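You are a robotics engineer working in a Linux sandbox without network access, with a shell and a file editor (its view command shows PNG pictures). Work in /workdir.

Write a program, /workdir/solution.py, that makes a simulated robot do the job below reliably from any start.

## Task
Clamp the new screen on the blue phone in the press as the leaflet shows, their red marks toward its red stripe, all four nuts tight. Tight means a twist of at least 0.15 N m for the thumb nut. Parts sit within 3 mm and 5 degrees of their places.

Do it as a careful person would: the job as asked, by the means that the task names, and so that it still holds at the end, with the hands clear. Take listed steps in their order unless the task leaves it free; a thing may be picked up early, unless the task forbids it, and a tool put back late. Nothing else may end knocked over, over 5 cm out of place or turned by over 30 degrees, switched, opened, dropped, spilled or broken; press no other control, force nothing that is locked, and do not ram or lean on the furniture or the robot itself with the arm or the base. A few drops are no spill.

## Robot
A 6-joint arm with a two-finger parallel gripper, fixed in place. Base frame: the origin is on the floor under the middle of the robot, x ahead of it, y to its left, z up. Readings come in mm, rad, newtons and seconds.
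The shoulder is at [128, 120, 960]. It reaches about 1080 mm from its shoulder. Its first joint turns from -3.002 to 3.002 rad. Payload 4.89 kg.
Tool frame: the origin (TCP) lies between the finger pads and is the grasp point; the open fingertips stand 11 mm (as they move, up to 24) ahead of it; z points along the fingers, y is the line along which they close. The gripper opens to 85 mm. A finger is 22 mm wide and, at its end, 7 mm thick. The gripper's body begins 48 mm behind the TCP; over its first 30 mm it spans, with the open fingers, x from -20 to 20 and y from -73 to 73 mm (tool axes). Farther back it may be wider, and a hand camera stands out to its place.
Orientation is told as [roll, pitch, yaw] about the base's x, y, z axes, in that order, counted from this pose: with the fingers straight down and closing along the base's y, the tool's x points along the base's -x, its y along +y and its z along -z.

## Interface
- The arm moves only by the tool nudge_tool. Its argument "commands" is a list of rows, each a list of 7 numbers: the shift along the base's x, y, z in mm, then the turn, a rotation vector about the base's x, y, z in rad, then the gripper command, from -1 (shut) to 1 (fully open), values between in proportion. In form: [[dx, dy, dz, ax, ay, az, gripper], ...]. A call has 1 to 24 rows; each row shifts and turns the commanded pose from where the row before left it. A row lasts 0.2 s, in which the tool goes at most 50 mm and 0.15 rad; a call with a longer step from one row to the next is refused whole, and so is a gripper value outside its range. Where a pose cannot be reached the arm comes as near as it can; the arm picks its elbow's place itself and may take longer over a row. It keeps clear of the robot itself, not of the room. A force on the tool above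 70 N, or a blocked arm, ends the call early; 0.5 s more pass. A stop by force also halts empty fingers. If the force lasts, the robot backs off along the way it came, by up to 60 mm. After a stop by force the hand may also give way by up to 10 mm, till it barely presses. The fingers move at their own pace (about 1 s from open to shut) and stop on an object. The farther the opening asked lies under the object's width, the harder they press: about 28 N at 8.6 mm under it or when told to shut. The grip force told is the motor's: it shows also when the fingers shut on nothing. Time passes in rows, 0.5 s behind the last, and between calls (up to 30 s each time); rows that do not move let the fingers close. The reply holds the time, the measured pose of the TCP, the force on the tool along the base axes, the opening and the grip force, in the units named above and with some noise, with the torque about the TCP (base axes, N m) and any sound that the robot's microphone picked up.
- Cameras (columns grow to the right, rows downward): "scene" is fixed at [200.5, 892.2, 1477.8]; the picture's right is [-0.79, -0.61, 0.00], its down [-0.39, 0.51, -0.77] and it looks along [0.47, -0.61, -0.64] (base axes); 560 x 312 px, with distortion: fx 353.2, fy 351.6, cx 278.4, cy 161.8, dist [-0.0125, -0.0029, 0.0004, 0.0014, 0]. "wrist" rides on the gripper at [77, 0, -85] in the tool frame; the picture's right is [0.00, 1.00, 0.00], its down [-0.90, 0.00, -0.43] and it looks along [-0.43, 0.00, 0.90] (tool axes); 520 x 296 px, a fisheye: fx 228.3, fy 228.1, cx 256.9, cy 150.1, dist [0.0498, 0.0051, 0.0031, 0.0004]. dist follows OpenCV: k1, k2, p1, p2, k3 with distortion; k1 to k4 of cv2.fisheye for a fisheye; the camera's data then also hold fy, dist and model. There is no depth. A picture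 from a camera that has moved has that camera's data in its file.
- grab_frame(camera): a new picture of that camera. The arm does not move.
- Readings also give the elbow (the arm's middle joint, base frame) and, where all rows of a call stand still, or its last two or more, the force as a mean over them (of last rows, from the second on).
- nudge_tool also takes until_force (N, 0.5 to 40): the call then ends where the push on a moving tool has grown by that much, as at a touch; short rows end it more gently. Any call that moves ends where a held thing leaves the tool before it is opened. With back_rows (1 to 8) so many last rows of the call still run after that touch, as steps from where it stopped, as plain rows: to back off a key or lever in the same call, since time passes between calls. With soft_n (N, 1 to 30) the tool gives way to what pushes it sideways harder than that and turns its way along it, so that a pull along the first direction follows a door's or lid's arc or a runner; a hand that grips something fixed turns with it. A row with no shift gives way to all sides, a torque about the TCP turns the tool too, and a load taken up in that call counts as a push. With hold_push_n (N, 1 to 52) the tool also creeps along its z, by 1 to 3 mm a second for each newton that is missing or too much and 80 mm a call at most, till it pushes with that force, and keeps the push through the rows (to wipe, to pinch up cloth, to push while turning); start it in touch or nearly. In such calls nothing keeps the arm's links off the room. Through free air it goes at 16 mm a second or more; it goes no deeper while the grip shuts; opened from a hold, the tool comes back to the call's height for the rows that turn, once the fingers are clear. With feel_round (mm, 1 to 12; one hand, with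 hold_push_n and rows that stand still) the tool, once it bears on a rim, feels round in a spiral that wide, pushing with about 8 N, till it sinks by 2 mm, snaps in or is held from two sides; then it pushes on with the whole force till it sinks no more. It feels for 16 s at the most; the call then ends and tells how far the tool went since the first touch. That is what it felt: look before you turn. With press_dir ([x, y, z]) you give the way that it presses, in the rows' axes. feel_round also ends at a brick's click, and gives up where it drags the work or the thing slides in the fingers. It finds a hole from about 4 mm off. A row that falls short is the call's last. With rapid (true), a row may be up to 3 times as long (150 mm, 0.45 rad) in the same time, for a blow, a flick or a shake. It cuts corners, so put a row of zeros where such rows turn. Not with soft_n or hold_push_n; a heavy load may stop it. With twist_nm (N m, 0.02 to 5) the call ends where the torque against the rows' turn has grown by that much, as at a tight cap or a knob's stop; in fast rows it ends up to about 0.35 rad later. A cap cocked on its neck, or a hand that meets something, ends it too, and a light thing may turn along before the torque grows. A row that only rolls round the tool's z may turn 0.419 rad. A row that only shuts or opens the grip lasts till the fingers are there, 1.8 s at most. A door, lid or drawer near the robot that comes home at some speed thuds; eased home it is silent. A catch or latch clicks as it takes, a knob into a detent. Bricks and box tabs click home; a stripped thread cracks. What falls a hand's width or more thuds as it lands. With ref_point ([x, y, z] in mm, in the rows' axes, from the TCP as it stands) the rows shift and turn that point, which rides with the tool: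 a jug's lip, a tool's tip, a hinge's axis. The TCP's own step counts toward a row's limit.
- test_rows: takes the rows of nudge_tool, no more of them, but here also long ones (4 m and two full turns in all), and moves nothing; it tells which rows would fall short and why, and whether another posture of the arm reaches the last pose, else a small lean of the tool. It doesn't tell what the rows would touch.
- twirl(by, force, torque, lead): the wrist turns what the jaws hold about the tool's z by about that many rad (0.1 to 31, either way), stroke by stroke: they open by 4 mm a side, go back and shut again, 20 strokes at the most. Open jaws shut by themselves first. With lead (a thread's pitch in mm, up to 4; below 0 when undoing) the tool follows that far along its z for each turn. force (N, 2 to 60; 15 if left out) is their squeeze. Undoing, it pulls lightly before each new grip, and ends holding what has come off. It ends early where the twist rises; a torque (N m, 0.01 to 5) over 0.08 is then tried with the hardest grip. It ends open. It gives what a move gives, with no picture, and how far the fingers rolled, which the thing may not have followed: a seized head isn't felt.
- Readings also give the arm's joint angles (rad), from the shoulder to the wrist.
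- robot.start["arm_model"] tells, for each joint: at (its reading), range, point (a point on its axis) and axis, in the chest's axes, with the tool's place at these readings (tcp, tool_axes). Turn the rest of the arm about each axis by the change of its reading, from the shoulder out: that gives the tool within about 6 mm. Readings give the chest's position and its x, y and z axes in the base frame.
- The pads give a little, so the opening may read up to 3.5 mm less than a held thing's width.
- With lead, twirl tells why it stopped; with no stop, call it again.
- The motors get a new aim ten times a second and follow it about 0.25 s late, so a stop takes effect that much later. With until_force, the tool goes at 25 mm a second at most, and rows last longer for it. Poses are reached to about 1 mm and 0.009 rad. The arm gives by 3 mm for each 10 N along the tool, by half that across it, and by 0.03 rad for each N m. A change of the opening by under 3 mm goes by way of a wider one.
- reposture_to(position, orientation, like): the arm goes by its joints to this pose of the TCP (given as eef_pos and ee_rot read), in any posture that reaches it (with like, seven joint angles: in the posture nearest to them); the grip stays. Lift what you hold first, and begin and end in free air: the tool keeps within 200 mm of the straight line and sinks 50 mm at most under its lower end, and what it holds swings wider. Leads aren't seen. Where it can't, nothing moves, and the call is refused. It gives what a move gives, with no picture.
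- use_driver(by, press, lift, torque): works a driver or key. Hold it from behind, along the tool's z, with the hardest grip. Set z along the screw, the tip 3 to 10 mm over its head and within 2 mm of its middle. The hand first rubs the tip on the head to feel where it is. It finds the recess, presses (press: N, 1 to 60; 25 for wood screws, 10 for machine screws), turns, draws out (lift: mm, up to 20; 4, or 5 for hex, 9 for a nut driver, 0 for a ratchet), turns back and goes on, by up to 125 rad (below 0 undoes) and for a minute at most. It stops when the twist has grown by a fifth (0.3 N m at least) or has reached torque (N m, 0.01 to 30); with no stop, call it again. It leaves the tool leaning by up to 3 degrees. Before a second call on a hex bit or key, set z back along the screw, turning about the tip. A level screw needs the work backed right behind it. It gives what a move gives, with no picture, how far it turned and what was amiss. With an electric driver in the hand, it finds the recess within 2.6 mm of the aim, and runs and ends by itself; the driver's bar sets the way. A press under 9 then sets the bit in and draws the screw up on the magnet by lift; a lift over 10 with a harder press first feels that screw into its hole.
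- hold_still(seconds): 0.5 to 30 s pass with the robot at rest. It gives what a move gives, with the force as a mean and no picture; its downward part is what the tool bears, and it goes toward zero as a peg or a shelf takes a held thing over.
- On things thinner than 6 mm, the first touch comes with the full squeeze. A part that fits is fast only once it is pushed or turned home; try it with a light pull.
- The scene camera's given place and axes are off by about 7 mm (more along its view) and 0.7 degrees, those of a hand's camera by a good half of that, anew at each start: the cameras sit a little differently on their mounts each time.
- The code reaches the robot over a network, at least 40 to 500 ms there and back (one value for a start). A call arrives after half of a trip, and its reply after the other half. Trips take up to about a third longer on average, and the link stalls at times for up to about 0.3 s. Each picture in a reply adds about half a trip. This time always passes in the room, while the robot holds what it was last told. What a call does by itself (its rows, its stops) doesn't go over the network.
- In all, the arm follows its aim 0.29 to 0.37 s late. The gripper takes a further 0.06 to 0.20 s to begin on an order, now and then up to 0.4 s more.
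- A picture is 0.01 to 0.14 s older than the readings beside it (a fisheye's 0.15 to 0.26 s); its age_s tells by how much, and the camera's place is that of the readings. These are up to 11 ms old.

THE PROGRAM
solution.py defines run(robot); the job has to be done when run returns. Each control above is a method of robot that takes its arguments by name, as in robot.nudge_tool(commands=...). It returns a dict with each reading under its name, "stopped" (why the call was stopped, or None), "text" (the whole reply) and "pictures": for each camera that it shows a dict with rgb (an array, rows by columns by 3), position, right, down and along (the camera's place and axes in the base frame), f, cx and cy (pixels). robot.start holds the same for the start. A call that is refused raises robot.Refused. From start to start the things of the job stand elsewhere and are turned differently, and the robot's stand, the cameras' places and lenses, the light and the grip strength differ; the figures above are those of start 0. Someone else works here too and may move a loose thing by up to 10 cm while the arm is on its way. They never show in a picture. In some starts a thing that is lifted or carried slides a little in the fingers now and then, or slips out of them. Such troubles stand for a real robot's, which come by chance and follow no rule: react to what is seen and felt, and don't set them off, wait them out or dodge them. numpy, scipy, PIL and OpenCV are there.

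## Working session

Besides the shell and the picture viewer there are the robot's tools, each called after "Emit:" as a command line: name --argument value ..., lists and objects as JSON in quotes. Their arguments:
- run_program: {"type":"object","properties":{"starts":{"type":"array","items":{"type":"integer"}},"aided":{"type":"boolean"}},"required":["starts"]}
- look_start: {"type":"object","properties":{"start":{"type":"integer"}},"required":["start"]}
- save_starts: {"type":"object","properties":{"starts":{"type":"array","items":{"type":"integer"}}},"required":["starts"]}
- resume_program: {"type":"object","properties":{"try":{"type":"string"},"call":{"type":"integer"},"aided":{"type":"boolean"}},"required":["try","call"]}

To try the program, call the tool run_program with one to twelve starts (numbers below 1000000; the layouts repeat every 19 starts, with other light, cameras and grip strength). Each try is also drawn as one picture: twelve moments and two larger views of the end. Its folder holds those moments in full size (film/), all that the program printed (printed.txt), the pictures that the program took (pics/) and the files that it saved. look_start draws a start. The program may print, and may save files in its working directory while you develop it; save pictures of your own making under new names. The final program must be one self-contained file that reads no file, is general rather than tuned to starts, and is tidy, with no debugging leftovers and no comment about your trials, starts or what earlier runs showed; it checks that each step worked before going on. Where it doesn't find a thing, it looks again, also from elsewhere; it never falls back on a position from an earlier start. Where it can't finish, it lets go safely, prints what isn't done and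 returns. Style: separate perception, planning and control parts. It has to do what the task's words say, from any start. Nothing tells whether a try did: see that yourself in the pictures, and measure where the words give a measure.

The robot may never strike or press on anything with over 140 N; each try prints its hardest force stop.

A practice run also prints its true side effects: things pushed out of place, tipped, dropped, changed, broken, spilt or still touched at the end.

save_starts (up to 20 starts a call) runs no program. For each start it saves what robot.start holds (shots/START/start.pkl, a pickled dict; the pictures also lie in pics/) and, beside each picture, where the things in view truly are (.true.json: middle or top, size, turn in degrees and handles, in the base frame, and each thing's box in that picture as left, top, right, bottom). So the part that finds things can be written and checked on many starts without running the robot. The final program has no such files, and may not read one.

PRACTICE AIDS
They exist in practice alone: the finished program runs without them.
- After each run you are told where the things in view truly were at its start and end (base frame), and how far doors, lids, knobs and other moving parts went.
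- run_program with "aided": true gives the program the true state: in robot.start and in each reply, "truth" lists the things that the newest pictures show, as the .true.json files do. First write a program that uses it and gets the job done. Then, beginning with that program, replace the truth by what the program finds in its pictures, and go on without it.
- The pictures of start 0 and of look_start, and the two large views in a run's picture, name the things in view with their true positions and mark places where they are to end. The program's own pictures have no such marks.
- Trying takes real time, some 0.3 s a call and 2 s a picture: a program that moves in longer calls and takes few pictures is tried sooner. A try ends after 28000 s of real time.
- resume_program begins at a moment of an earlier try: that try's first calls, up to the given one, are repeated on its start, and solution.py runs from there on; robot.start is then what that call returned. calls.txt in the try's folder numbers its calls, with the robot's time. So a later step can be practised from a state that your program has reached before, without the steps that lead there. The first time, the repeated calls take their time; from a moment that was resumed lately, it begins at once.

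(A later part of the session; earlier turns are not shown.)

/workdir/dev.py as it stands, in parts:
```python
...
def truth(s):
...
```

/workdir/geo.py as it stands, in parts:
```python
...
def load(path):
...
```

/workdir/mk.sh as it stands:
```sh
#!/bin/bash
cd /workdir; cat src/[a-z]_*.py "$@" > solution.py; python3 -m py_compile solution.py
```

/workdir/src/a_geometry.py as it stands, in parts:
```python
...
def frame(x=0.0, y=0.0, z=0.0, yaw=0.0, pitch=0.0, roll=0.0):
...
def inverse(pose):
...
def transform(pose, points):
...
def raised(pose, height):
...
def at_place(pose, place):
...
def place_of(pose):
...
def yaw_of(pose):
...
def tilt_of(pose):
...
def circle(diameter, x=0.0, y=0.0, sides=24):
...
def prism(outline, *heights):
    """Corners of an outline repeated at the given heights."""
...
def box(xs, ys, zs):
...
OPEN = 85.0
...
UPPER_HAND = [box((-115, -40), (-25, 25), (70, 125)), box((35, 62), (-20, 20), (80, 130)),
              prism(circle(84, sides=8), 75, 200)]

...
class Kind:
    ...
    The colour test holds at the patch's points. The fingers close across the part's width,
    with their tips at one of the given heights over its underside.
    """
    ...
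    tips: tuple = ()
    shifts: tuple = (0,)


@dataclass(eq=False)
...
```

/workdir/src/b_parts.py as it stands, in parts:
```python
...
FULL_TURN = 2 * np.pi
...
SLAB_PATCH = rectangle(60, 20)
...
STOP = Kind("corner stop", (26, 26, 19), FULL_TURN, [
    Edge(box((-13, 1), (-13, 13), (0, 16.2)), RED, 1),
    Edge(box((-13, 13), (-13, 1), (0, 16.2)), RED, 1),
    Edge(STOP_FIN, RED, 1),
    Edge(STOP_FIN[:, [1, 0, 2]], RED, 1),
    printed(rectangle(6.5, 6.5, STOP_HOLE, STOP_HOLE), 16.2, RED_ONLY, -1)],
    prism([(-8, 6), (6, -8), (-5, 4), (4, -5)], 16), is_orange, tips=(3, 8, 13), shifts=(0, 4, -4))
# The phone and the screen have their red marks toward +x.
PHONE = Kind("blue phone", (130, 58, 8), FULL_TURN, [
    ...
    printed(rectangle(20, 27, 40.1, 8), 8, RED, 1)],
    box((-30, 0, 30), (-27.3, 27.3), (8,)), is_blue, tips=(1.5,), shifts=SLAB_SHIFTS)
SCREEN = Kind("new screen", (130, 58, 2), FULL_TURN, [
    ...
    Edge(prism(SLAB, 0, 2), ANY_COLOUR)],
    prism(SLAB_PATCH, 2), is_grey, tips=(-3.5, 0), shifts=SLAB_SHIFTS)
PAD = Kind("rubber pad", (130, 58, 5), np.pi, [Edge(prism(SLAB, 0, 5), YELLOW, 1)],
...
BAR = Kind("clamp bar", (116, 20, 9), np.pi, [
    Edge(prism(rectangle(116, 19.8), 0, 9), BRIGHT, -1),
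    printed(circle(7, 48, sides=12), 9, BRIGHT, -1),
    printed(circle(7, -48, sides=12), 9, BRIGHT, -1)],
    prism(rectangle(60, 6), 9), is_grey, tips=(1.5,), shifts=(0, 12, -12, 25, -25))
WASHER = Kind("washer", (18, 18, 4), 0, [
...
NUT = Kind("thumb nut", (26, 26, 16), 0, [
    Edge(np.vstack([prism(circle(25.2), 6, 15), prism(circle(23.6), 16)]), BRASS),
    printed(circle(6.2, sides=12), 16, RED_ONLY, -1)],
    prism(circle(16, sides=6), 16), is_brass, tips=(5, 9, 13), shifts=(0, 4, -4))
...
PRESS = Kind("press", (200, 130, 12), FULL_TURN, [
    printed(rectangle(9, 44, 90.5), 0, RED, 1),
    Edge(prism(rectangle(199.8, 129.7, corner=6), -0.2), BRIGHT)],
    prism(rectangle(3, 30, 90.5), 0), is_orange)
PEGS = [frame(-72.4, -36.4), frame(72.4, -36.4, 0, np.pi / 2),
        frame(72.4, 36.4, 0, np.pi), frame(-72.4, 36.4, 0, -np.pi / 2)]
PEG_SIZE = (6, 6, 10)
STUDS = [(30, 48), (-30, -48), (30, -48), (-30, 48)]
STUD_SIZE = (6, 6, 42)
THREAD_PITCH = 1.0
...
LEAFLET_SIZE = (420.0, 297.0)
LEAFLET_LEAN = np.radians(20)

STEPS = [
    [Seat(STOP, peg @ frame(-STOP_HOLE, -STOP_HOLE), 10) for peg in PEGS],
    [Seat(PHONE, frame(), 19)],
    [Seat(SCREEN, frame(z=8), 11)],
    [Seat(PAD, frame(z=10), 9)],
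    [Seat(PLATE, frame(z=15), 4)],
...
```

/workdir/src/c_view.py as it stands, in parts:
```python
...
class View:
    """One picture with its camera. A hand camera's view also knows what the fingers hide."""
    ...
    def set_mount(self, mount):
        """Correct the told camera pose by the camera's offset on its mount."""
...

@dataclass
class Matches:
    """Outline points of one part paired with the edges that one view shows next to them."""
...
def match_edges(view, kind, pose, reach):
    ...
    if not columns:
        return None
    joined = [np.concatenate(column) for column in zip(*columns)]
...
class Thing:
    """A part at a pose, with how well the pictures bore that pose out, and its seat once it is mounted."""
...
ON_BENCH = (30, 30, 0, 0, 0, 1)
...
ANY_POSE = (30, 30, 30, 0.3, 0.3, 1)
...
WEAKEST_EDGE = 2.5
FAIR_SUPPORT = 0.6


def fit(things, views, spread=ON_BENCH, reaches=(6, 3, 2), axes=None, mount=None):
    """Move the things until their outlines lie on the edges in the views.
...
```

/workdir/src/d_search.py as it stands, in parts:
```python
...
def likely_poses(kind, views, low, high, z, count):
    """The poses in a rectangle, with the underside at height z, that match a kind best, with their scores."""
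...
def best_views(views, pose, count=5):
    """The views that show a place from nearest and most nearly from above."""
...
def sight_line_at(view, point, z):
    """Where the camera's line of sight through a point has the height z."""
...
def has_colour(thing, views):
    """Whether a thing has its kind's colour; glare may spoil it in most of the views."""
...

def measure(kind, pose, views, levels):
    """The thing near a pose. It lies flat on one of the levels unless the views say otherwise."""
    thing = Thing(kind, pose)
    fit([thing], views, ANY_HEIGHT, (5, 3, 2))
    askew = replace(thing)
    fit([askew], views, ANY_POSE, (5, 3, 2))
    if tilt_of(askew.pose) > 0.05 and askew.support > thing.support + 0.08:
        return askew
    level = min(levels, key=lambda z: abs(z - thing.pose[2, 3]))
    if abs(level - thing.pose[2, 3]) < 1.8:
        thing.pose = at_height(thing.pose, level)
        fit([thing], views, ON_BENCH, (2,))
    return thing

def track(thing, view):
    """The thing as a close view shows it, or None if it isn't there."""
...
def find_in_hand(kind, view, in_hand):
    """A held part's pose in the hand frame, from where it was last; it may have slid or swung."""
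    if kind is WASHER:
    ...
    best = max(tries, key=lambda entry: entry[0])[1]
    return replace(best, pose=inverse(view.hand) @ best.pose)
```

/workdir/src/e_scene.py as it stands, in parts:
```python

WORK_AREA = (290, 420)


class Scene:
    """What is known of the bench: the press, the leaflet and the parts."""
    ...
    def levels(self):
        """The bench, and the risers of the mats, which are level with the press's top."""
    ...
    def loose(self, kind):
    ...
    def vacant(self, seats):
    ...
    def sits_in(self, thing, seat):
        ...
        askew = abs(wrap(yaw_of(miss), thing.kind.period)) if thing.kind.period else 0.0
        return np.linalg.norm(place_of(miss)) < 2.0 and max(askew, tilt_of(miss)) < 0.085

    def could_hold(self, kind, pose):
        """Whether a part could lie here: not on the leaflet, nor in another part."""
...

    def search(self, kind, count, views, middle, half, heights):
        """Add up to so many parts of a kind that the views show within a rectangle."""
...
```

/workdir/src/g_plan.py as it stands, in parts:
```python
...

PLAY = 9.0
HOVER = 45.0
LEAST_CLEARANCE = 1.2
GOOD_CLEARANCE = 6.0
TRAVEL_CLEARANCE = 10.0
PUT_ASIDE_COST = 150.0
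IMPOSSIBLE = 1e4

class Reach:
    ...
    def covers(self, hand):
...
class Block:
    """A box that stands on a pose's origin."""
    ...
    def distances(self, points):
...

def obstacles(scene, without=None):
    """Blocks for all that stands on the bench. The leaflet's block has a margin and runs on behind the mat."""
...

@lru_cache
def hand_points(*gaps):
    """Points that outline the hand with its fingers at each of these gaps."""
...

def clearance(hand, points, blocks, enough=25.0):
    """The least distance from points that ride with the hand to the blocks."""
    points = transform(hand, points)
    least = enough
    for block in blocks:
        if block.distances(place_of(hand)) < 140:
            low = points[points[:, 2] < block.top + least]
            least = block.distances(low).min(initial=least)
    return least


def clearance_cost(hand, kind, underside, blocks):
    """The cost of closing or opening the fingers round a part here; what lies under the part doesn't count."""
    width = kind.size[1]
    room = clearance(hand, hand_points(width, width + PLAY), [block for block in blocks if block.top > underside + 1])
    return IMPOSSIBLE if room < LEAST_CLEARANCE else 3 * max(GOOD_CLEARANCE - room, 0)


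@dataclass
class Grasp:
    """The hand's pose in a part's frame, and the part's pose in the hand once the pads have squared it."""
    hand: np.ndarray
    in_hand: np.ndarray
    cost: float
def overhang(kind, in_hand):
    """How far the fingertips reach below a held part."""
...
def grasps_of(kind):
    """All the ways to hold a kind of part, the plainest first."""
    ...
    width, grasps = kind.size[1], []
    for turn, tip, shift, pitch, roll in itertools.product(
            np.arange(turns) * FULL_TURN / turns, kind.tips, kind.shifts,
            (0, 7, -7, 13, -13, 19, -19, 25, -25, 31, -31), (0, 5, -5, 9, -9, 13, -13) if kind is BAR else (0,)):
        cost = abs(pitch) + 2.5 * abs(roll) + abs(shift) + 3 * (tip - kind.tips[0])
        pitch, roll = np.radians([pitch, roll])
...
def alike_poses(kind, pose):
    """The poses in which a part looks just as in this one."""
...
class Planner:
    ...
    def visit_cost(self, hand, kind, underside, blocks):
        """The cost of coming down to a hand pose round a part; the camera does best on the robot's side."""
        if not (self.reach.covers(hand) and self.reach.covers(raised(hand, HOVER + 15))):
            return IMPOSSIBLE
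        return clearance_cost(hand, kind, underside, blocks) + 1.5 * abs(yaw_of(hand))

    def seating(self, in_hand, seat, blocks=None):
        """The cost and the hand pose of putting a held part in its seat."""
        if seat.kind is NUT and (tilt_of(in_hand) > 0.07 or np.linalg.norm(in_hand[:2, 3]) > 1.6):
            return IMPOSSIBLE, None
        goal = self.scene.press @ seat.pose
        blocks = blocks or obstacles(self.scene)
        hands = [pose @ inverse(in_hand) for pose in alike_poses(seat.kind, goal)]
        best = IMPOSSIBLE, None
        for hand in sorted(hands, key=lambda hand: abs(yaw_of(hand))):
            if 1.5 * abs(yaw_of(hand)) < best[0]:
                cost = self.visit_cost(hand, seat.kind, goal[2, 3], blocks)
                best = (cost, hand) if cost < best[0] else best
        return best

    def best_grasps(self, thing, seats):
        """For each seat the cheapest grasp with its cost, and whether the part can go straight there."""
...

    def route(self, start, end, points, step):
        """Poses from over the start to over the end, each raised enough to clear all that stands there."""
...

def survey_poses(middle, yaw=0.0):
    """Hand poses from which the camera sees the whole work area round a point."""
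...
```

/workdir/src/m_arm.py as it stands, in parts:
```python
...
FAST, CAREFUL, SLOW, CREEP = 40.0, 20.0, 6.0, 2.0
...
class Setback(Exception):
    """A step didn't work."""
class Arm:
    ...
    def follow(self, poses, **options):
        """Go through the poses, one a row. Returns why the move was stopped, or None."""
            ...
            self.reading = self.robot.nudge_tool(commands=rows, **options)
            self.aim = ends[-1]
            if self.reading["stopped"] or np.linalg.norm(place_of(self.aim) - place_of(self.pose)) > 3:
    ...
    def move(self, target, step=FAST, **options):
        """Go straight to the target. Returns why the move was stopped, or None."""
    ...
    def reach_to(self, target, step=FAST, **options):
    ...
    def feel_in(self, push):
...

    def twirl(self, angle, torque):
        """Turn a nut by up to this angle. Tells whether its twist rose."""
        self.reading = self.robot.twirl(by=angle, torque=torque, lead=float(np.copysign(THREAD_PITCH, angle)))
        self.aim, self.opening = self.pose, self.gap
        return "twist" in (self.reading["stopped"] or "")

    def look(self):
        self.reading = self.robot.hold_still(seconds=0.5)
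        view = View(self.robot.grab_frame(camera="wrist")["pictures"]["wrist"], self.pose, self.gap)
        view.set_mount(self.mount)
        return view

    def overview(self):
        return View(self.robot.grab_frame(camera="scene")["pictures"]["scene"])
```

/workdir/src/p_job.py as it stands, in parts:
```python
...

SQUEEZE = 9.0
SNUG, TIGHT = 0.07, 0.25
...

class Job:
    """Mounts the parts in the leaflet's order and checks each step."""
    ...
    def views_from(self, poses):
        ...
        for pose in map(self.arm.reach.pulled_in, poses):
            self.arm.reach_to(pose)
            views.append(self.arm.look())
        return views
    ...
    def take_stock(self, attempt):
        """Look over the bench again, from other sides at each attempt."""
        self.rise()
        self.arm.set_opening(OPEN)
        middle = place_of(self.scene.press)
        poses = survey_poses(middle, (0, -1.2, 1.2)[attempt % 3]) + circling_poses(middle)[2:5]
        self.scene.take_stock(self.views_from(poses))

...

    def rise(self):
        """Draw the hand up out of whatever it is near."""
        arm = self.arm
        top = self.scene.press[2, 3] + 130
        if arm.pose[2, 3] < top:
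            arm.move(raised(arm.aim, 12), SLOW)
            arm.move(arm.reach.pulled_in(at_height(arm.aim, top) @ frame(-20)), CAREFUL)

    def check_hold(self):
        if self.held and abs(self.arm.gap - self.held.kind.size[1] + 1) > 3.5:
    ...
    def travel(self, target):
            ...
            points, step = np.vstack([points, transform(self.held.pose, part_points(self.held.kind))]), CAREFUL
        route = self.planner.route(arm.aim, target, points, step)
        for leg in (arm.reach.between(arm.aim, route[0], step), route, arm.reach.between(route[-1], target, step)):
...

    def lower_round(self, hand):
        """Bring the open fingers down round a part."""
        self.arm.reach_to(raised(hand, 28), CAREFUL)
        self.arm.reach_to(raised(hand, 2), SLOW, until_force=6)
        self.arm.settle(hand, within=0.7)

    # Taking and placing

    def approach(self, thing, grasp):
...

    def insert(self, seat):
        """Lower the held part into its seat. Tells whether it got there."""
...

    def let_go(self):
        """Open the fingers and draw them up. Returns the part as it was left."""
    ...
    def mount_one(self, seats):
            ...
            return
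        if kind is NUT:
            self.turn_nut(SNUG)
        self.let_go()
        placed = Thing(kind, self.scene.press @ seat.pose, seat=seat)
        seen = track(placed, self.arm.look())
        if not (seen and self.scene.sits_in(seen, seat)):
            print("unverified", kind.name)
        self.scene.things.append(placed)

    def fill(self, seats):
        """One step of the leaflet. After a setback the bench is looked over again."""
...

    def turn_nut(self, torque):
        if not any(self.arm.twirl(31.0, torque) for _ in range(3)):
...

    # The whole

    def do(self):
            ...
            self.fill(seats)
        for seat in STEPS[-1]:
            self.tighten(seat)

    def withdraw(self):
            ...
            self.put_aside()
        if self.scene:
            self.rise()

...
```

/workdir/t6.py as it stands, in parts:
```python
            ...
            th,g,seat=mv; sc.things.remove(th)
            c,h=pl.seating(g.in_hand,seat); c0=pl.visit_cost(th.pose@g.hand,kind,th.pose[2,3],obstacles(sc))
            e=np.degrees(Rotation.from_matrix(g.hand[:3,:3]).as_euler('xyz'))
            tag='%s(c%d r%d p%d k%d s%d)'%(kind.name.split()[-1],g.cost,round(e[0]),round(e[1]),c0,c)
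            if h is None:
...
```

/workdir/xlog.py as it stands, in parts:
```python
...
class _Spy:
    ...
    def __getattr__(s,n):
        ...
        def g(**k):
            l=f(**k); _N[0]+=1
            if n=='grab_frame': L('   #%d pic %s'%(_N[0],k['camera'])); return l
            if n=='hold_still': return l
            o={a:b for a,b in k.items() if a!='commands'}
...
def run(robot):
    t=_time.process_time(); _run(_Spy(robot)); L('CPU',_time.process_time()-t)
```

```bash
cd /workdir && python3 - <<'E'
import re
def sub(f,a,b):
    s=open(f).read(); assert s.count(a)==1,(f,a,s.count(a)); open(f,'w').write(s.replace(a,b))
def between(f,a,b,new):
    s=open(f).read(); i=s.index(a); j=s.index(b,i) if b else len(s); open(f,'w').write(s[:i]+new+s[j:])
A,B,D,E,G,M,P=['src/'+n+'.py' for n in ('a_geometry','b_parts','d_search','e_scene','g_plan','m_arm','p_job')]
sub(A,"prism(circle(84, sides=8), 75, 200)]","prism(circle(84, sides=8), 75, 300)]")
sub(B,"""    prism(SLAB_PATCH, 2), is_grey, tips=(-3.5, 0)""","""    box((-49, 40), (2, 5), (2,)), is_grey, tips=(-3.5, 0)""")
sub(B,"is_grey, tips=(1.5,), shifts=(0, 12, -12, 25, -25))","is_grey, tips=(0,), shifts=(0, 12, -12, 25, -25))")
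sub(B,"is_blue, tips=(1.5,)","is_blue, tips=(0,)")
between(D,"def measure(","def track(",'''def measure(kind, pose, views, levels):
    """The thing near a pose. It lies flat on one of the levels unless the views say otherwise."""
    free = Thing(kind, pose)
    fit([free], views, ANY_POSE, (5, 3, 2))
    flat = [Thing(kind, frame(*sight_line_at(views[0], place_of(free.pose), z), yaw_of(free.pose)))
            for z in levels if abs(z - free.pose[2, 3]) < 9]
    if flat:
        fit(flat, views, ON_BENCH, (4, 2))
    return max(flat + [free], key=lambda thing: thing.support - 0.08 * (thing is free))


''')
between(E,"WORK_AREA","class Scene",'''WORK_AREA = (280, 350)
PRESS_AREA = (120, 90)


''')
sub(E,"np.linalg.norm(place_of(miss)) < 2.0","np.linalg.norm(place_of(miss)) < 2.5")
between(E,"    def search(",None,'''    def mount(self, seat):
        self.things.append(Thing(seat.kind, self.press @ seat.pose, seat=seat))

    def examine(self, kind, pose, views, levels):
        """The part that the views clearly show near a pose, or None."""
        near = best_views(views, pose)
        if not (near and has_colour(Thing(kind, pose), near)):
            return None
        thing = measure(kind, pose, near, levels)
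        return thing if thing.support > FAIR_SUPPORT else None

    def search(self, kind, count, views, half, heights):
        """Add up to so many parts of a kind that the views show within a rectangle round the press."""
        low, high = self.press[:2, 3] - half, self.press[:2, 3] + half
        found = [self.examine(kind, pose, views, self.levels) for z in heights
                 for score, pose in likely_poses(kind, views, low, high, z, count + 8)
                 if score > 0.4 and self.could_hold(kind, pose)]
        for thing in sorted(filter(None, found), key=lambda thing: -thing.support):
            if count and thing.support > GOOD_SUPPORT and self.could_hold(kind, thing.pose):
                self.things.append(thing)
                count -= 1

    def review(self, views):
        """Keep the loose parts that are still in their places, and note those that have got into their seats."""
        known = [thing for thing in self.things if thing.seat is None]
        self.things = [thing for thing in self.things if thing.seat is not None]
        for seat in next(filter(None, map(self.vacant, STEPS)), []):
            goal = self.press @ seat.pose
            seen = self.examine(seat.kind, goal, views, [goal[2, 3]])
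            if seen and self.sits_in(seen, seat):
                self.mount(seat)
        for thing in known:
            seen = self.examine(thing.kind, thing.pose, views, self.levels)
            if seen and seen.support > GOOD_SUPPORT and self.could_hold(seen.kind, seen.pose):
                self.things.append(seen)

    def take_stock(self, views):
        """Find all the parts that aren't mounted yet."""
        self.review(views)
        stack = max([thing.pose[2, 3] + thing.kind.size[2] for thing in self.things if thing.seat],
                    default=self.press[2, 3])
        for seats in STEPS:
            kind = seats[0].kind
            usual_first = self.levels if kind in (STOP, BAR, NUT) else self.levels[::-1]
            for half, heights in ((WORK_AREA, usual_first[:1]), (WORK_AREA, usual_first[1:]),
                                  (PRESS_AREA, np.arange(stack + 5, self.press[2, 3], -8))):
                missing = len(self.vacant(seats)) - len(self.loose(kind))
                if missing > 0:
                    self.search(kind, missing, views, half, heights)
        if not self.rests:
            self.rests = [replace(thing) for thing in self.things]
''')
sub('src/c_view.py',"FAIR_SUPPORT = 0.6\n","FAIR_SUPPORT, GOOD_SUPPORT = 0.6, 0.7\n")
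sub(D,"""    return replace(best, pose=inverse(view.hand) @ best.pose)""","""    seen = inverse(view.hand) @ best.pose
    return replace(best, pose=at_place(seen, place_of(seen) * [1, 0, 1]))""")
sub(D,'''    """A held part's pose in the hand frame, from where it was last; it may have slid or swung."""''','''    """A held part's pose in the hand frame. The pads centre it, but it may have slid or swung between them."""''')
# planning
sub(G,"PLAY = 9.0","PLAY = 8.0")
between(G,"def obstacles(","@lru_cache",'''def walls(scene):
    """Blocks that the hand has to go round: the leaflet, and the wall behind it with its sill."""
    width, height = LEAFLET_SIZE
    leaning = scene.leaflet @ frame(pitch=LEAFLET_LEAN) @ frame(100, width / 2 - 4, -80)
    return [Block(leaning, (200, 2 * width, height + 85)),
            *(Block(scene.leaflet @ frame(depth + 100, 0, z), (200, 2000, 1000)) for depth, z in BACK_ROOM)]


def clutter(scene, without=None):
    """Blocks that the hand can go over: the press and the parts."""
    return [Block(scene.press @ frame(z=-PRESS.size[2]), PRESS.size),
            *(Block(scene.press @ peg, PEG_SIZE) for peg in PEGS),
            *(Block(scene.press @ frame(x, y), STUD_SIZE) for x, y in STUDS),
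            *(Block(thing.pose, thing.kind.size) for thing in scene.things if thing is not without)]


def obstacles(scene, without=None):
    return walls(scene) + clutter(scene, without)


''')
sub(B,"LEAFLET_LEAN = np.radians(20)\n","LEAFLET_LEAN = np.radians(20)\n# How far behind the leaflet's foot the hand may go, and from which height over the bench on.\nBACK_ROOM = ((148, 0), (96, 190))\n")
between(G,"def clearance(","@dataclass",'''def clearance(hand, points, blocks, enough=25.0):
    """The least distance from points that ride with the hand to the blocks."""
    points = transform(hand, points)
    least = enough
    for block in blocks:
        if block.distances(place_of(hand)) < 140 + max(block.top - hand[2, 3], 0):
            low = points[points[:, 2] < block.top + least]
            least = block.distances(low).min(initial=least)
    return least


def clearance_cost(hand, kind, underside, blocks):
    """The cost of closing or opening the fingers round a part here; what lies under the part doesn't count."""
    width, room = kind.size[1], GOOD_CLEARANCE
    for pose in (hand, raised(hand, HOVER)):
        tall = [block for block in blocks if block.top > underside + 1 + pose[2, 3] - hand[2, 3]]
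        room = clearance(pose, hand_points(width, width + PLAY), tall, room)
        if room < LEAST_CLEARANCE:
            return IMPOSSIBLE
    return 3 * (GOOD_CLEARANCE - room)


''')
sub(G,"(0, 5, -5, 9, -9, 13, -13) if kind is BAR","(0, 4, -4, 7, -7, 10, -10) if kind is BAR")
sub(G,"cost = abs(pitch) + 2.5 * abs(roll)","cost = abs(pitch) + 4 * abs(roll)")
between(G,"    def seating(","    def best_grasps",'''    def seating(self, in_hand, seat, blocks=None):
        """The cost of putting a held part in its seat, and the part's pose there. A nut has to be held on the axis."""
        best = IMPOSSIBLE, None
        if seat.kind is NUT and (tilt_of(in_hand) > 0.07 or np.linalg.norm(in_hand[:2, 3]) > 1.6):
            return best
        blocks = blocks or obstacles(self.scene)
        to_hand = inverse(in_hand)
        for goal in sorted(alike_poses(seat.kind, self.scene.press @ seat.pose),
                           key=lambda goal: abs(yaw_of(goal @ to_hand))):
            if 1.5 * abs(yaw_of(goal @ to_hand)) < best[0]:
                cost = self.visit_cost(goal @ to_hand, seat.kind, goal[2, 3], blocks)
                best = (cost, goal) if cost < best[0] else best
        return best

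''')
between(G,"    def route(","def survey_poses",'''    def headroom(self, pose, points):
        """How far the hand has to rise from a pose to be clear of the press and the parts."""
        blocks = clutter(self.scene)
        return next((lift for lift in range(0, 150, 6) if clearance(
            raised(pose, lift), points, blocks, TRAVEL_CLEARANCE) >= TRAVEL_CLEARANCE), 150)

    def hop(self, start, end, points, step):
        """Three legs of poses: up from the start, over all that lies between, and down to the end."""
        poses = self.reach.between(start, end, step)
        needs = np.array([self.headroom(pose, points) for pose in poses])
        index = np.arange(len(poses))
        lifts = (needs - 12 * np.maximum(np.abs(index[:, None] - index) - 1, 0)).max(1)
        lifts = np.minimum(np.maximum.accumulate(lifts), np.maximum.accumulate(lifts[::-1])[::-1])
        poses = [raised(pose, lift) for pose, lift in zip(poses, lifts)]
        return [self.reach.between(start, poses[0], step), poses, self.reach.between(poses[-1], end, step)]

    def drawn_back(self, pose, points):
        """The pose, moved straight back from the leaflet to where the hand is free to turn."""
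        leaflet = self.scene.leaflet
        depth = max(place_of(inverse(leaflet) @ pose)[0] + TURNING_ROOM, 0)
        pose = frame(*-depth * leaflet[:3, 0]) @ pose
        return raised(pose, self.headroom(pose, points))

    def route(self, start, end, points, step):
        """The legs of a way for the hand, whose outline the points give."""
        legs, blocks = self.hop(start, end, points, step), walls(self.scene)
        if not all(self.reach.covers(pose) and clearance(pose, points, blocks) > TRAVEL_CLEARANCE for pose in legs[1]):
            stations = [start, self.drawn_back(start, points), self.drawn_back(end, points), end]
            legs = [leg for pair in zip(stations, stations[1:]) for leg in self.hop(*pair, points, step)]
        return [leg[1:] for leg in legs if not np.allclose(leg[0], leg[-1])]


''')
sub(G,"TRAVEL_CLEARANCE = 10.0\n","TRAVEL_CLEARANCE = 10.0\nTURNING_ROOM = 125.0\n")
# arm
between(M,"            self.aim = ends[-1]","        return None",'''            stop = self.reading["stopped"] or next((key for key in self.reading if "out of reach" in key), None)
            self.aim = self.pose if stop else ends[-1]
            if stop:
                return stop
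''')
between(M,"    def twirl(","    def overview",'''    def twirl(self, angle, torque):
        """Turn a nut by up to this angle. Tells how far it went and whether its twist rose to the torque."""
        rolled, stop = 0.0, None
        for _ in range(3):
            self.reading = self.robot.twirl(by=angle - rolled, torque=torque, lead=np.sign(angle) * THREAD_PITCH)
            self.aim, self.opening = self.pose, self.gap
            rolled, stop = rolled + self.reading["fingers rolled"], self.reading["stopped"]
            if stop or abs(rolled) > abs(angle) - 1:
                break
        return rolled, "rose to the torque" in (stop or "")

    def look(self):
        self.reading = self.robot.hold_still(seconds=0.5)
        if np.linalg.norm(place_of(self.aim) - place_of(self.pose)) > 3:
            self.aim = self.pose
        view = View(self.robot.grab_frame(camera="wrist")["pictures"]["wrist"], self.pose, self.gap)
        view.set_mount(self.mount)
        return view

''')
# job
between(P,"SQUEEZE =","class Job",'''SQUEEZE = 14.0
SEATED = 2.5
SNUG, TIGHT = 0.07, 0.25
FIRST_TURN, ROUND_TURN, ROUNDS = 24.0, 5.0, 9
BENCH_GUESS = 750.0
SETBACKS_PER_STEP = 6


''')
sub(P,"""            self.arm.reach_to(pose)
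            views.append""","""            (self.travel if self.planner else self.arm.reach_to)(pose)
            views.append""")
sub(P,"""        self.rise()
        self.arm.set_opening(OPEN)
        middle""","""        self.rise()
        middle""")
sub(P,"""        self.scene.take_stock(self.views_from(poses))""","""        self.travel(poses[3])
        self.arm.set_opening(OPEN)
        self.scene.take_stock(self.views_from(poses))""")
between(P,"    def rise(","    def check_hold",'''    def rise(self):
        """Draw the hand up out of whatever it is near."""
        lift = self.scene.bench + 25 + HOVER - self.arm.pose[2, 3]
        self.arm.move(raised(self.arm.aim, max(lift, 5)), SLOW)

''')
between(P,"        route = self.planner.route","    def lower_round",'''        for leg in self.planner.route(arm.aim, target, points, step):
            stop = arm.follow(leg)
            self.check_hold()
            if stop:
                raise Setback(stop)

''')
between(P,"    def lower_round","    # Taking",'''    def lower_round(self, hand):
        """Bring the open fingers down round a part. Their tips may come to touch what it lies on."""
        self.arm.reach_to(raised(hand, 28), CAREFUL)
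        self.arm.reach_to(raised(hand, 3), SLOW, until_force=6)
        self.arm.settle(raised(hand, 3), within=0.7)
        self.arm.reach_to(hand)

''')
between(P,"    def insert(","    def let_go",'''    def hover_over(self, seat):
        """Carry the held part over its seat. Returns the hand pose that seats it, or None if there is none."""
        for _ in range(2):
            goal = self.planner.seating(self.held.pose, seat)[1]
            if goal is None:
                return None
            self.travel(raised(goal @ inverse(self.held.pose), seat.entry + 14))
            self.inspect_held()
            if self.planner.can_seat(self.held.pose, seat, goal):
                return goal @ inverse(self.held.pose)
        return None

    def insert(self, seat):
        """Lower the held part into its seat. Tells whether it got there."""
        arm = self.arm
        for _ in range(3):
            hand = self.hover_over(seat)
            if hand is None:
                return False
            rest = hand[2, 3] + max(seat.rest, overhang(seat.kind, self.held.pose))
            arm.settle(raised(hand, seat.entry + 3))
            arm.move(raised(hand, -3), CREEP, until_force=4)
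            self.check_hold()
            if arm.pose[2, 3] > hand[2, 3] + SEATED:
                arm.feel_in(10)
                self.check_hold()
            if arm.pose[2, 3] < rest + SEATED:
                return True
            arm.move(raised(hand, seat.entry + 14), SLOW)
            self.check_hold()
        return False

''')
sub(G,'''    def seating(self, in_hand, seat, blocks=None):
        """The cost of putting a held part in its seat, and the part's pose there. A nut has to be held on the axis."""
        best = IMPOSSIBLE, None
        if seat.kind is NUT and (tilt_of(in_hand) > 0.07 or np.linalg.norm(in_hand[:2, 3]) > 1.6):
            return best
        blocks = blocks or obstacles(self.scene)
        to_hand = inverse(in_hand)
        for goal in sorted(alike_poses(seat.kind, self.scene.press @ seat.pose),
                           key=lambda goal: abs(yaw_of(goal @ to_hand))):
            if 1.5 * abs(yaw_of(goal @ to_hand)) < best[0]:
                cost = self.visit_cost(goal @ to_hand, seat.kind, goal[2, 3], blocks)
                best = (cost, goal) if cost < best[0] else best
        return best
''','''    def seating_cost(self, kind, in_hand, goal, blocks=None):
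        """The cost of bringing a held part to a pose in the press. A nut has to be held on the hand's axis."""
        if kind is NUT and (tilt_of(in_hand) > 0.07 or np.linalg.norm(in_hand[:2, 3]) > 1.6):
            return IMPOSSIBLE
        return self.visit_cost(goal @ inverse(in_hand), kind, goal[2, 3], blocks or obstacles(self.scene))

    def seating(self, in_hand, seat, blocks=None):
        """The least cost of putting a held part in its seat, with the part's pose there."""
        def least_cost(goal):
            return yaw_cost(goal @ inverse(in_hand))

        best = IMPOSSIBLE, None
        for goal in sorted(alike_poses(seat.kind, self.scene.press @ seat.pose), key=least_cost):
            if least_cost(goal) < best[0]:
                cost = self.seating_cost(seat.kind, in_hand, goal, blocks)
                best = (cost, goal) if cost < best[0] else best
        return best
''')
sub(P,"if self.planner.can_seat(self.held.pose, seat, goal):","if self.planner.seating_cost(seat.kind, self.held.pose, goal) < IMPOSSIBLE:")
sub(G,'''        """The cost of coming down to a hand pose round a part; the camera does best on the robot's side."""''','''        """The cost of coming down to a hand pose round a part."""''')
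sub(G,"blocks) + 1.5 * abs(yaw_of(hand))","blocks) + yaw_cost(hand)")
sub(G,"@dataclass\nclass Grasp",'''def yaw_cost(hand):
    """The camera does best on the robot's side."""
    return 1.5 * abs(yaw_of(hand))


@dataclass
class Grasp''')
between(P,"        if kind is NUT:\n","    def fill(",'''        if kind is NUT:
            self.arm.twirl(FIRST_TURN, SNUG)
        self.let_go()
        view = self.arm.look()
        seen = track(Thing(kind, self.scene.press @ seat.pose, seat=seat), view)
        if not (seen and has_colour(seen, [view]) and self.scene.sits_in(seen, seat)):
            raise Setback(f"the {kind.name} doesn't show in its seat")
        self.scene.mount(seat)

''')
between(P,"    def turn_nut(","    # The whole",'''    def turn_nut(self, seat):
        """Turn a mounted nut a little further. Tells whether it was tight already."""
        in_hand = grasps_of(NUT)[0].in_hand
        hand = self.scene.press @ seat.pose @ inverse(in_hand)
        self.arm.opening = NUT.size[1] + PLAY
        self.travel(raised(hand, 28))
        self.lower_round(hand)
        rolled, tight = self.arm.twirl(ROUND_TURN, TIGHT)
        self.arm.move(raised(self.arm.aim, 28), SLOW)
        return tight and rolled < 1

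    def tighten(self):
        """Turn the nuts down crosswise, a little at a time so that the bars stay level, till none turns further."""
        for _ in range(ROUNDS):
            self.tight = [seat for seat in STEPS[-1] if self.turn_nut(seat)]
            if len(self.tight) == len(STEPS[-1]):
                return
        raise Setback("the thumb nuts don't get tight")

''')
sub(P,"""        for seat in STEPS[-1]:
            self.tighten(seat)""","        self.tighten()")
sub(P,"""        if self.scene:
            self.rise()""","""        if self.planner:
            self.rise()
            self.travel(survey_poses(place_of(self.scene.press))[3])""")
sub('t6.py',"c,h=pl.seating(g.in_hand,seat);","c,h=pl.seating(g.in_hand,seat); sc.things.append(th); hp=hand_points(kind.size[1]+8); R=pl.route(frame(*place_of(sc.press)+[0,0,90]),raised(th.pose@g.hand,HOVER),hp,40); sc.things.remove(th); w=min(clearance(p,hp,walls(sc)) for l in R for p in l); ok=all(pl.reach.covers(p) for l in R for p in l); (w<5 or not ok) and out.append('ROUTE%d w%.0f %s'%(len(R),w,ok));")
sub('t6.py',"tag='%s(c%d r%d p%d k%d s%d)'%(kind.name.split()[-1],g.cost,","tag='%s(y%d c%d r%d p%d k%d s%d)'%(kind.name.split()[-1],np.degrees(yaw_of(th.pose@g.hand)),g.cost,")
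E
cat > t9.py <<'E'
from t6 import *
# add far stops that the old survey missed
for s,p in ((24,(205,-264)),(34,(175,-263))):
    P,l,th=pickle.load(open(f'v/scene{s}.pkl','rb'))
    if len(th)<18:
        t=[t for t in truth(s) if t['name']=='corner stop' and t['centre'][0]-P[0,3]>150][0]; print(t)
        th.append(('corner stop',frame(*t['centre'][:2],P[2,3]-12,np.radians(t['yaw'])),1.)); pickle.dump((P,l,th),open(f'v/scene{s}.pkl','wb'))
E
export OMP_NUM_THREADS=1 OPENBLAS_NUM_THREADS=1; python3 t9.py; (timeout 550 python3 t6.py 19 20 21 22 23 24 25 26 27 28 > o1.txt 2>&1 &  timeout 550 python3 t6.py 29 30 31 32 33 34 35 36 37 > o2.txt 2>&1; wait); cat o1.txt o2.txt
```

```text
{'name': 'corner stop', 'centre': [873.0, 192.0, 749.0], 'size': [26.0, 26.0, 19.0], 'yaw': 2.0, 'tilt': 0, 'foot_top_z': [740.0, 759.0], 'box': [220, 113, 229, 124]}
{'name': 'corner stop', 'centre': [843.0, 142.0, 749.0], 'size': [26.0, 26.0, 19.0], 'yaw': 162.0, 'tilt': 0, 'foot_top_z': [740.0, 759.0], 'box': [207, 114, 214, 125]}
19 18 minsup 0.78 0+26s stop(y90 c11 r0 p-7 k2 s6) plate(y-1 c19 r0 p-19 k0 s0) bar(y87 c16 r-4 p0 k12 s2)
20 18 minsup 0.78 0+71s pad(y0 c7 r0 p-7 k0 s0) plate(y0 c19 r0 p-19 k0 s0) bar(y89 c16 r-4 p0 k15 s2) ASIDE nut(y89 c4 r0 p0 k9 s10000)[-128. -111.   17.]
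21 18 minsup 0.77 0+75s stop(y21 c13 r0 p-13 k1 s6) pad(y5 c7 r0 p-7 k0 s0) plate(y5 c19 r0 p-19 k0 s0) bar(y-87 c28 r7 p0 k13 s2) ASIDE nut(y89 c4 r0 p0 k8 s10000)[-119. -106.   17.]
22 18 minsup 0.78 0+20s plate(y-1 c7 r0 p-7 k0 s0) bar(y-87 c28 r7 p0 k6 s2)
23 18 minsup 0.80 0+20s stop(y-47 c4 r0 p0 k2 s6) plate(y-1 c7 r0 p-7 k0 s0) bar(y-25 c50 r0 p-25 k0 s2)
24 18 minsup 0.72 0+19s stop(y17 c4 r0 p0 k7 s6) STUCK corner stop [array([ 205., -264.,  -12.])] plate(y0 c13 r0 p-13 k0 s0) bar(y89 c16 r-4 p0 k13 s2)
25 18 minsup 0.76 0+20s pad(y0 c13 r0 p-13 k0 s0) ASIDE plate(y0 c37 r0 p-31 k0 s10000)[-99. 231.  22.] bar(y89 c16 r-4 p0 k11 s2)
26 18 minsup 0.81 0+14s stop(y43 c7 r0 p-7 k1 s6) bar(y88 c16 r-4 p0 k10 s2)
27 18 minsup 0.76 0+34s pad(y0 c13 r0 p-13 k0 s0) plate(y0 c25 r0 p-25 k0 s0) bar(y-88 c28 r7 p0 k7 s2) ASIDE nut(y0 c17 r0 p-13 k5 s10000)[-120. -105.   19.]
28 18 minsup 0.77 0+12s pad(y-6 c7 r0 p-7 k0 s0) plate(y-7 c25 r0 p-25 k0 s0) bar(y-88 c16 r4 p0 k16 s2)
29 18 minsup 0.82 0+21s stop(y-70 c4 r0 p0 k2 s6) bar(y-83 c7 r0 p7 k2 s2)
30 18 minsup 0.77 0+19s plate(y0 c7 r0 p-7 k0 s0) bar(y85 c16 r-4 p0 k8 s2)
31 18 minsup 0.71 0+30s bar(y-6 c37 r0 p-25 k0 s2) nut(y0 c0 r0 p0 k9 s0) nut(y89 c0 r0 p0 k13 s0)
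32 18 minsup 0.81 0+32s plate(y3 c7 r0 p-7 k0 s0) bar(y-87 c28 r7 p0 k10 s2) ASIDE nut(y41 c19 r0 p-19 k1 s10000)[-124. -115.   19.]
33 18 minsup 0.78 0+18s stop(y-32 c41 r0 p-7 k15 s2) pad(y-5 c7 r0 p-7 k0 s0) plate(y-5 c19 r0 p-19 k0 s0) bar(y87 c28 r-7 p0 k10 s2)
34 18 minsup 0.73 0+18s stop(y71 c13 r0 p-13 k1 s8) plate(y-1 c7 r0 p-7 k0 s0) bar(y89 c16 r-4 p0 k15 s2)
35 18 minsup 0.85 0+17s pad(y0 c7 r0 p-7 k0 s0) plate(y0 c19 r0 p-19 k0 s0) bar(y84 c16 r-4 p0 k8 s2)
36 18 minsup 0.81 0+71s stop(y26 c4 r0 p0 k11 s6) stop(y74 c31 r0 p-31 k4 s6) bar(y89 c16 r-4 p0 k5 s2) ASIDE nut(y89 c4 r0 p0 k8 s10000)[-126. -107.   17.]
37 18 minsup 0.79 0+20s stop(y19 c7 r0 p-7 k0 s6) pad(y-2 c13 r0 p-13 k0 s0) plate(y-2 c25 r0 p-25 k0 s0) bar(y89 c0 r0 p0 k10 s2) bar(y89 c28 r-7 p0 k13 s2)
```

```bash
cd /workdir && cat > ed.py <<'E'
def sub(f,a,b):
    s=open(f).read(); assert s.count(a)==1,(f,a,s.count(a)); open(f,'w').write(s.replace(a,b))
def between(f,a,b,new):
    s=open(f).read(); i=s.index(a); j=s.index(b,i) if b else len(s); open(f,'w').write(s[:i]+new+s[j:])
A,B,C,D,E,G,M,P=['src/'+n+'.py' for n in ('a_geometry','b_parts','c_view','d_search','e_scene','g_plan','m_arm','p_job')]
E
python3 - <<'E'
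from ed import *
sub(A,"    shifts: tuple = (0,)\n","    shifts: tuple = (0,)\n    rolls: tuple = (0,)\n")
sub(A,"with their tips at one of the given heights over its underside.","with their tips at one of the given heights over its underside. They may be shifted along\n    the part, and rolled about its length by some degrees.")
sub(B,"is_orange, tips=(3, 8, 13), shifts=(0, 4, -4))","is_orange,\n    tips=(3, 8, 13), shifts=(0, 4, -4), rolls=(0, 7, -7))")
sub(B,"is_grey, tips=(0,), shifts=(0, 12, -12, 25, -25))","is_grey,\n    tips=(0,), shifts=(0, 12, -12, 25, -25), rolls=(0, 4, -4, 7, -7, 10, -10))")
between(G,"    for turn, tip, shift, pitch, roll in","        cost = abs(pitch)",'''    for turn, tip, shift, pitch, roll in itertools.product(
            np.arange(turns) * FULL_TURN / turns, kind.tips, kind.shifts, PITCHES, kind.rolls):
''')
sub(G,"PLAY = 8.0\n","PLAY = 8.0\nPITCHES = (0, 7, -7, 13, -13, 19, -19, 25, -25, 31, -31)\n")
sub('xlog.py',"            l=f(**k); _N[0]+=1\n","            l=f(**k); _N[0]+=1\n            if l.get('t',0)>2700: raise SystemExit('time cap')\n")
sub('xlog.py',"    t=_time.process_time(); _run(_Spy(robot)); L(","    t=_time.process_time()\n    try: _run(_Spy(robot))\n    except SystemExit as e: print(e)\n    L(")
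E
export OMP_NUM_THREADS=1 OPENBLAS_NUM_THREADS=1; (timeout 550 python3 t6.py 24 33 > o1.txt 2>&1 &  timeout 550 python3 t6.py 36 34  > o2.txt 2>&1; wait); cat o1.txt o2.txt; ./mk.sh xlog.py
```

```text
24 18 minsup 0.72 0+26s stop(y17 c4 r0 p0 k7 s6) stop(y91 c35 r-7 p-7 k4 s6) plate(y0 c13 r0 p-13 k0 s0) bar(y89 c16 r-4 p0 k13 s2)
33 18 minsup 0.78 0+22s stop(y-32 c41 r0 p-7 k15 s2) pad(y-5 c7 r0 p-7 k0 s0) plate(y-5 c19 r0 p-19 k0 s0) bar(y87 c28 r-7 p0 k10 s2)
36 18 minsup 0.81 0+61s stop(y26 c4 r0 p0 k11 s6) stop(y74 c31 r0 p-31 k4 s6) bar(y89 c16 r-4 p0 k5 s2) ASIDE nut(y89 c4 r0 p0 k8 s10000)[-126. -107.   17.]
34 18 minsup 0.73 0+15s stop(y71 c13 r0 p-13 k1 s8) plate(y-1 c7 r0 p-7 k0 s0) bar(y89 c16 r-4 p0 k15 s2)
```

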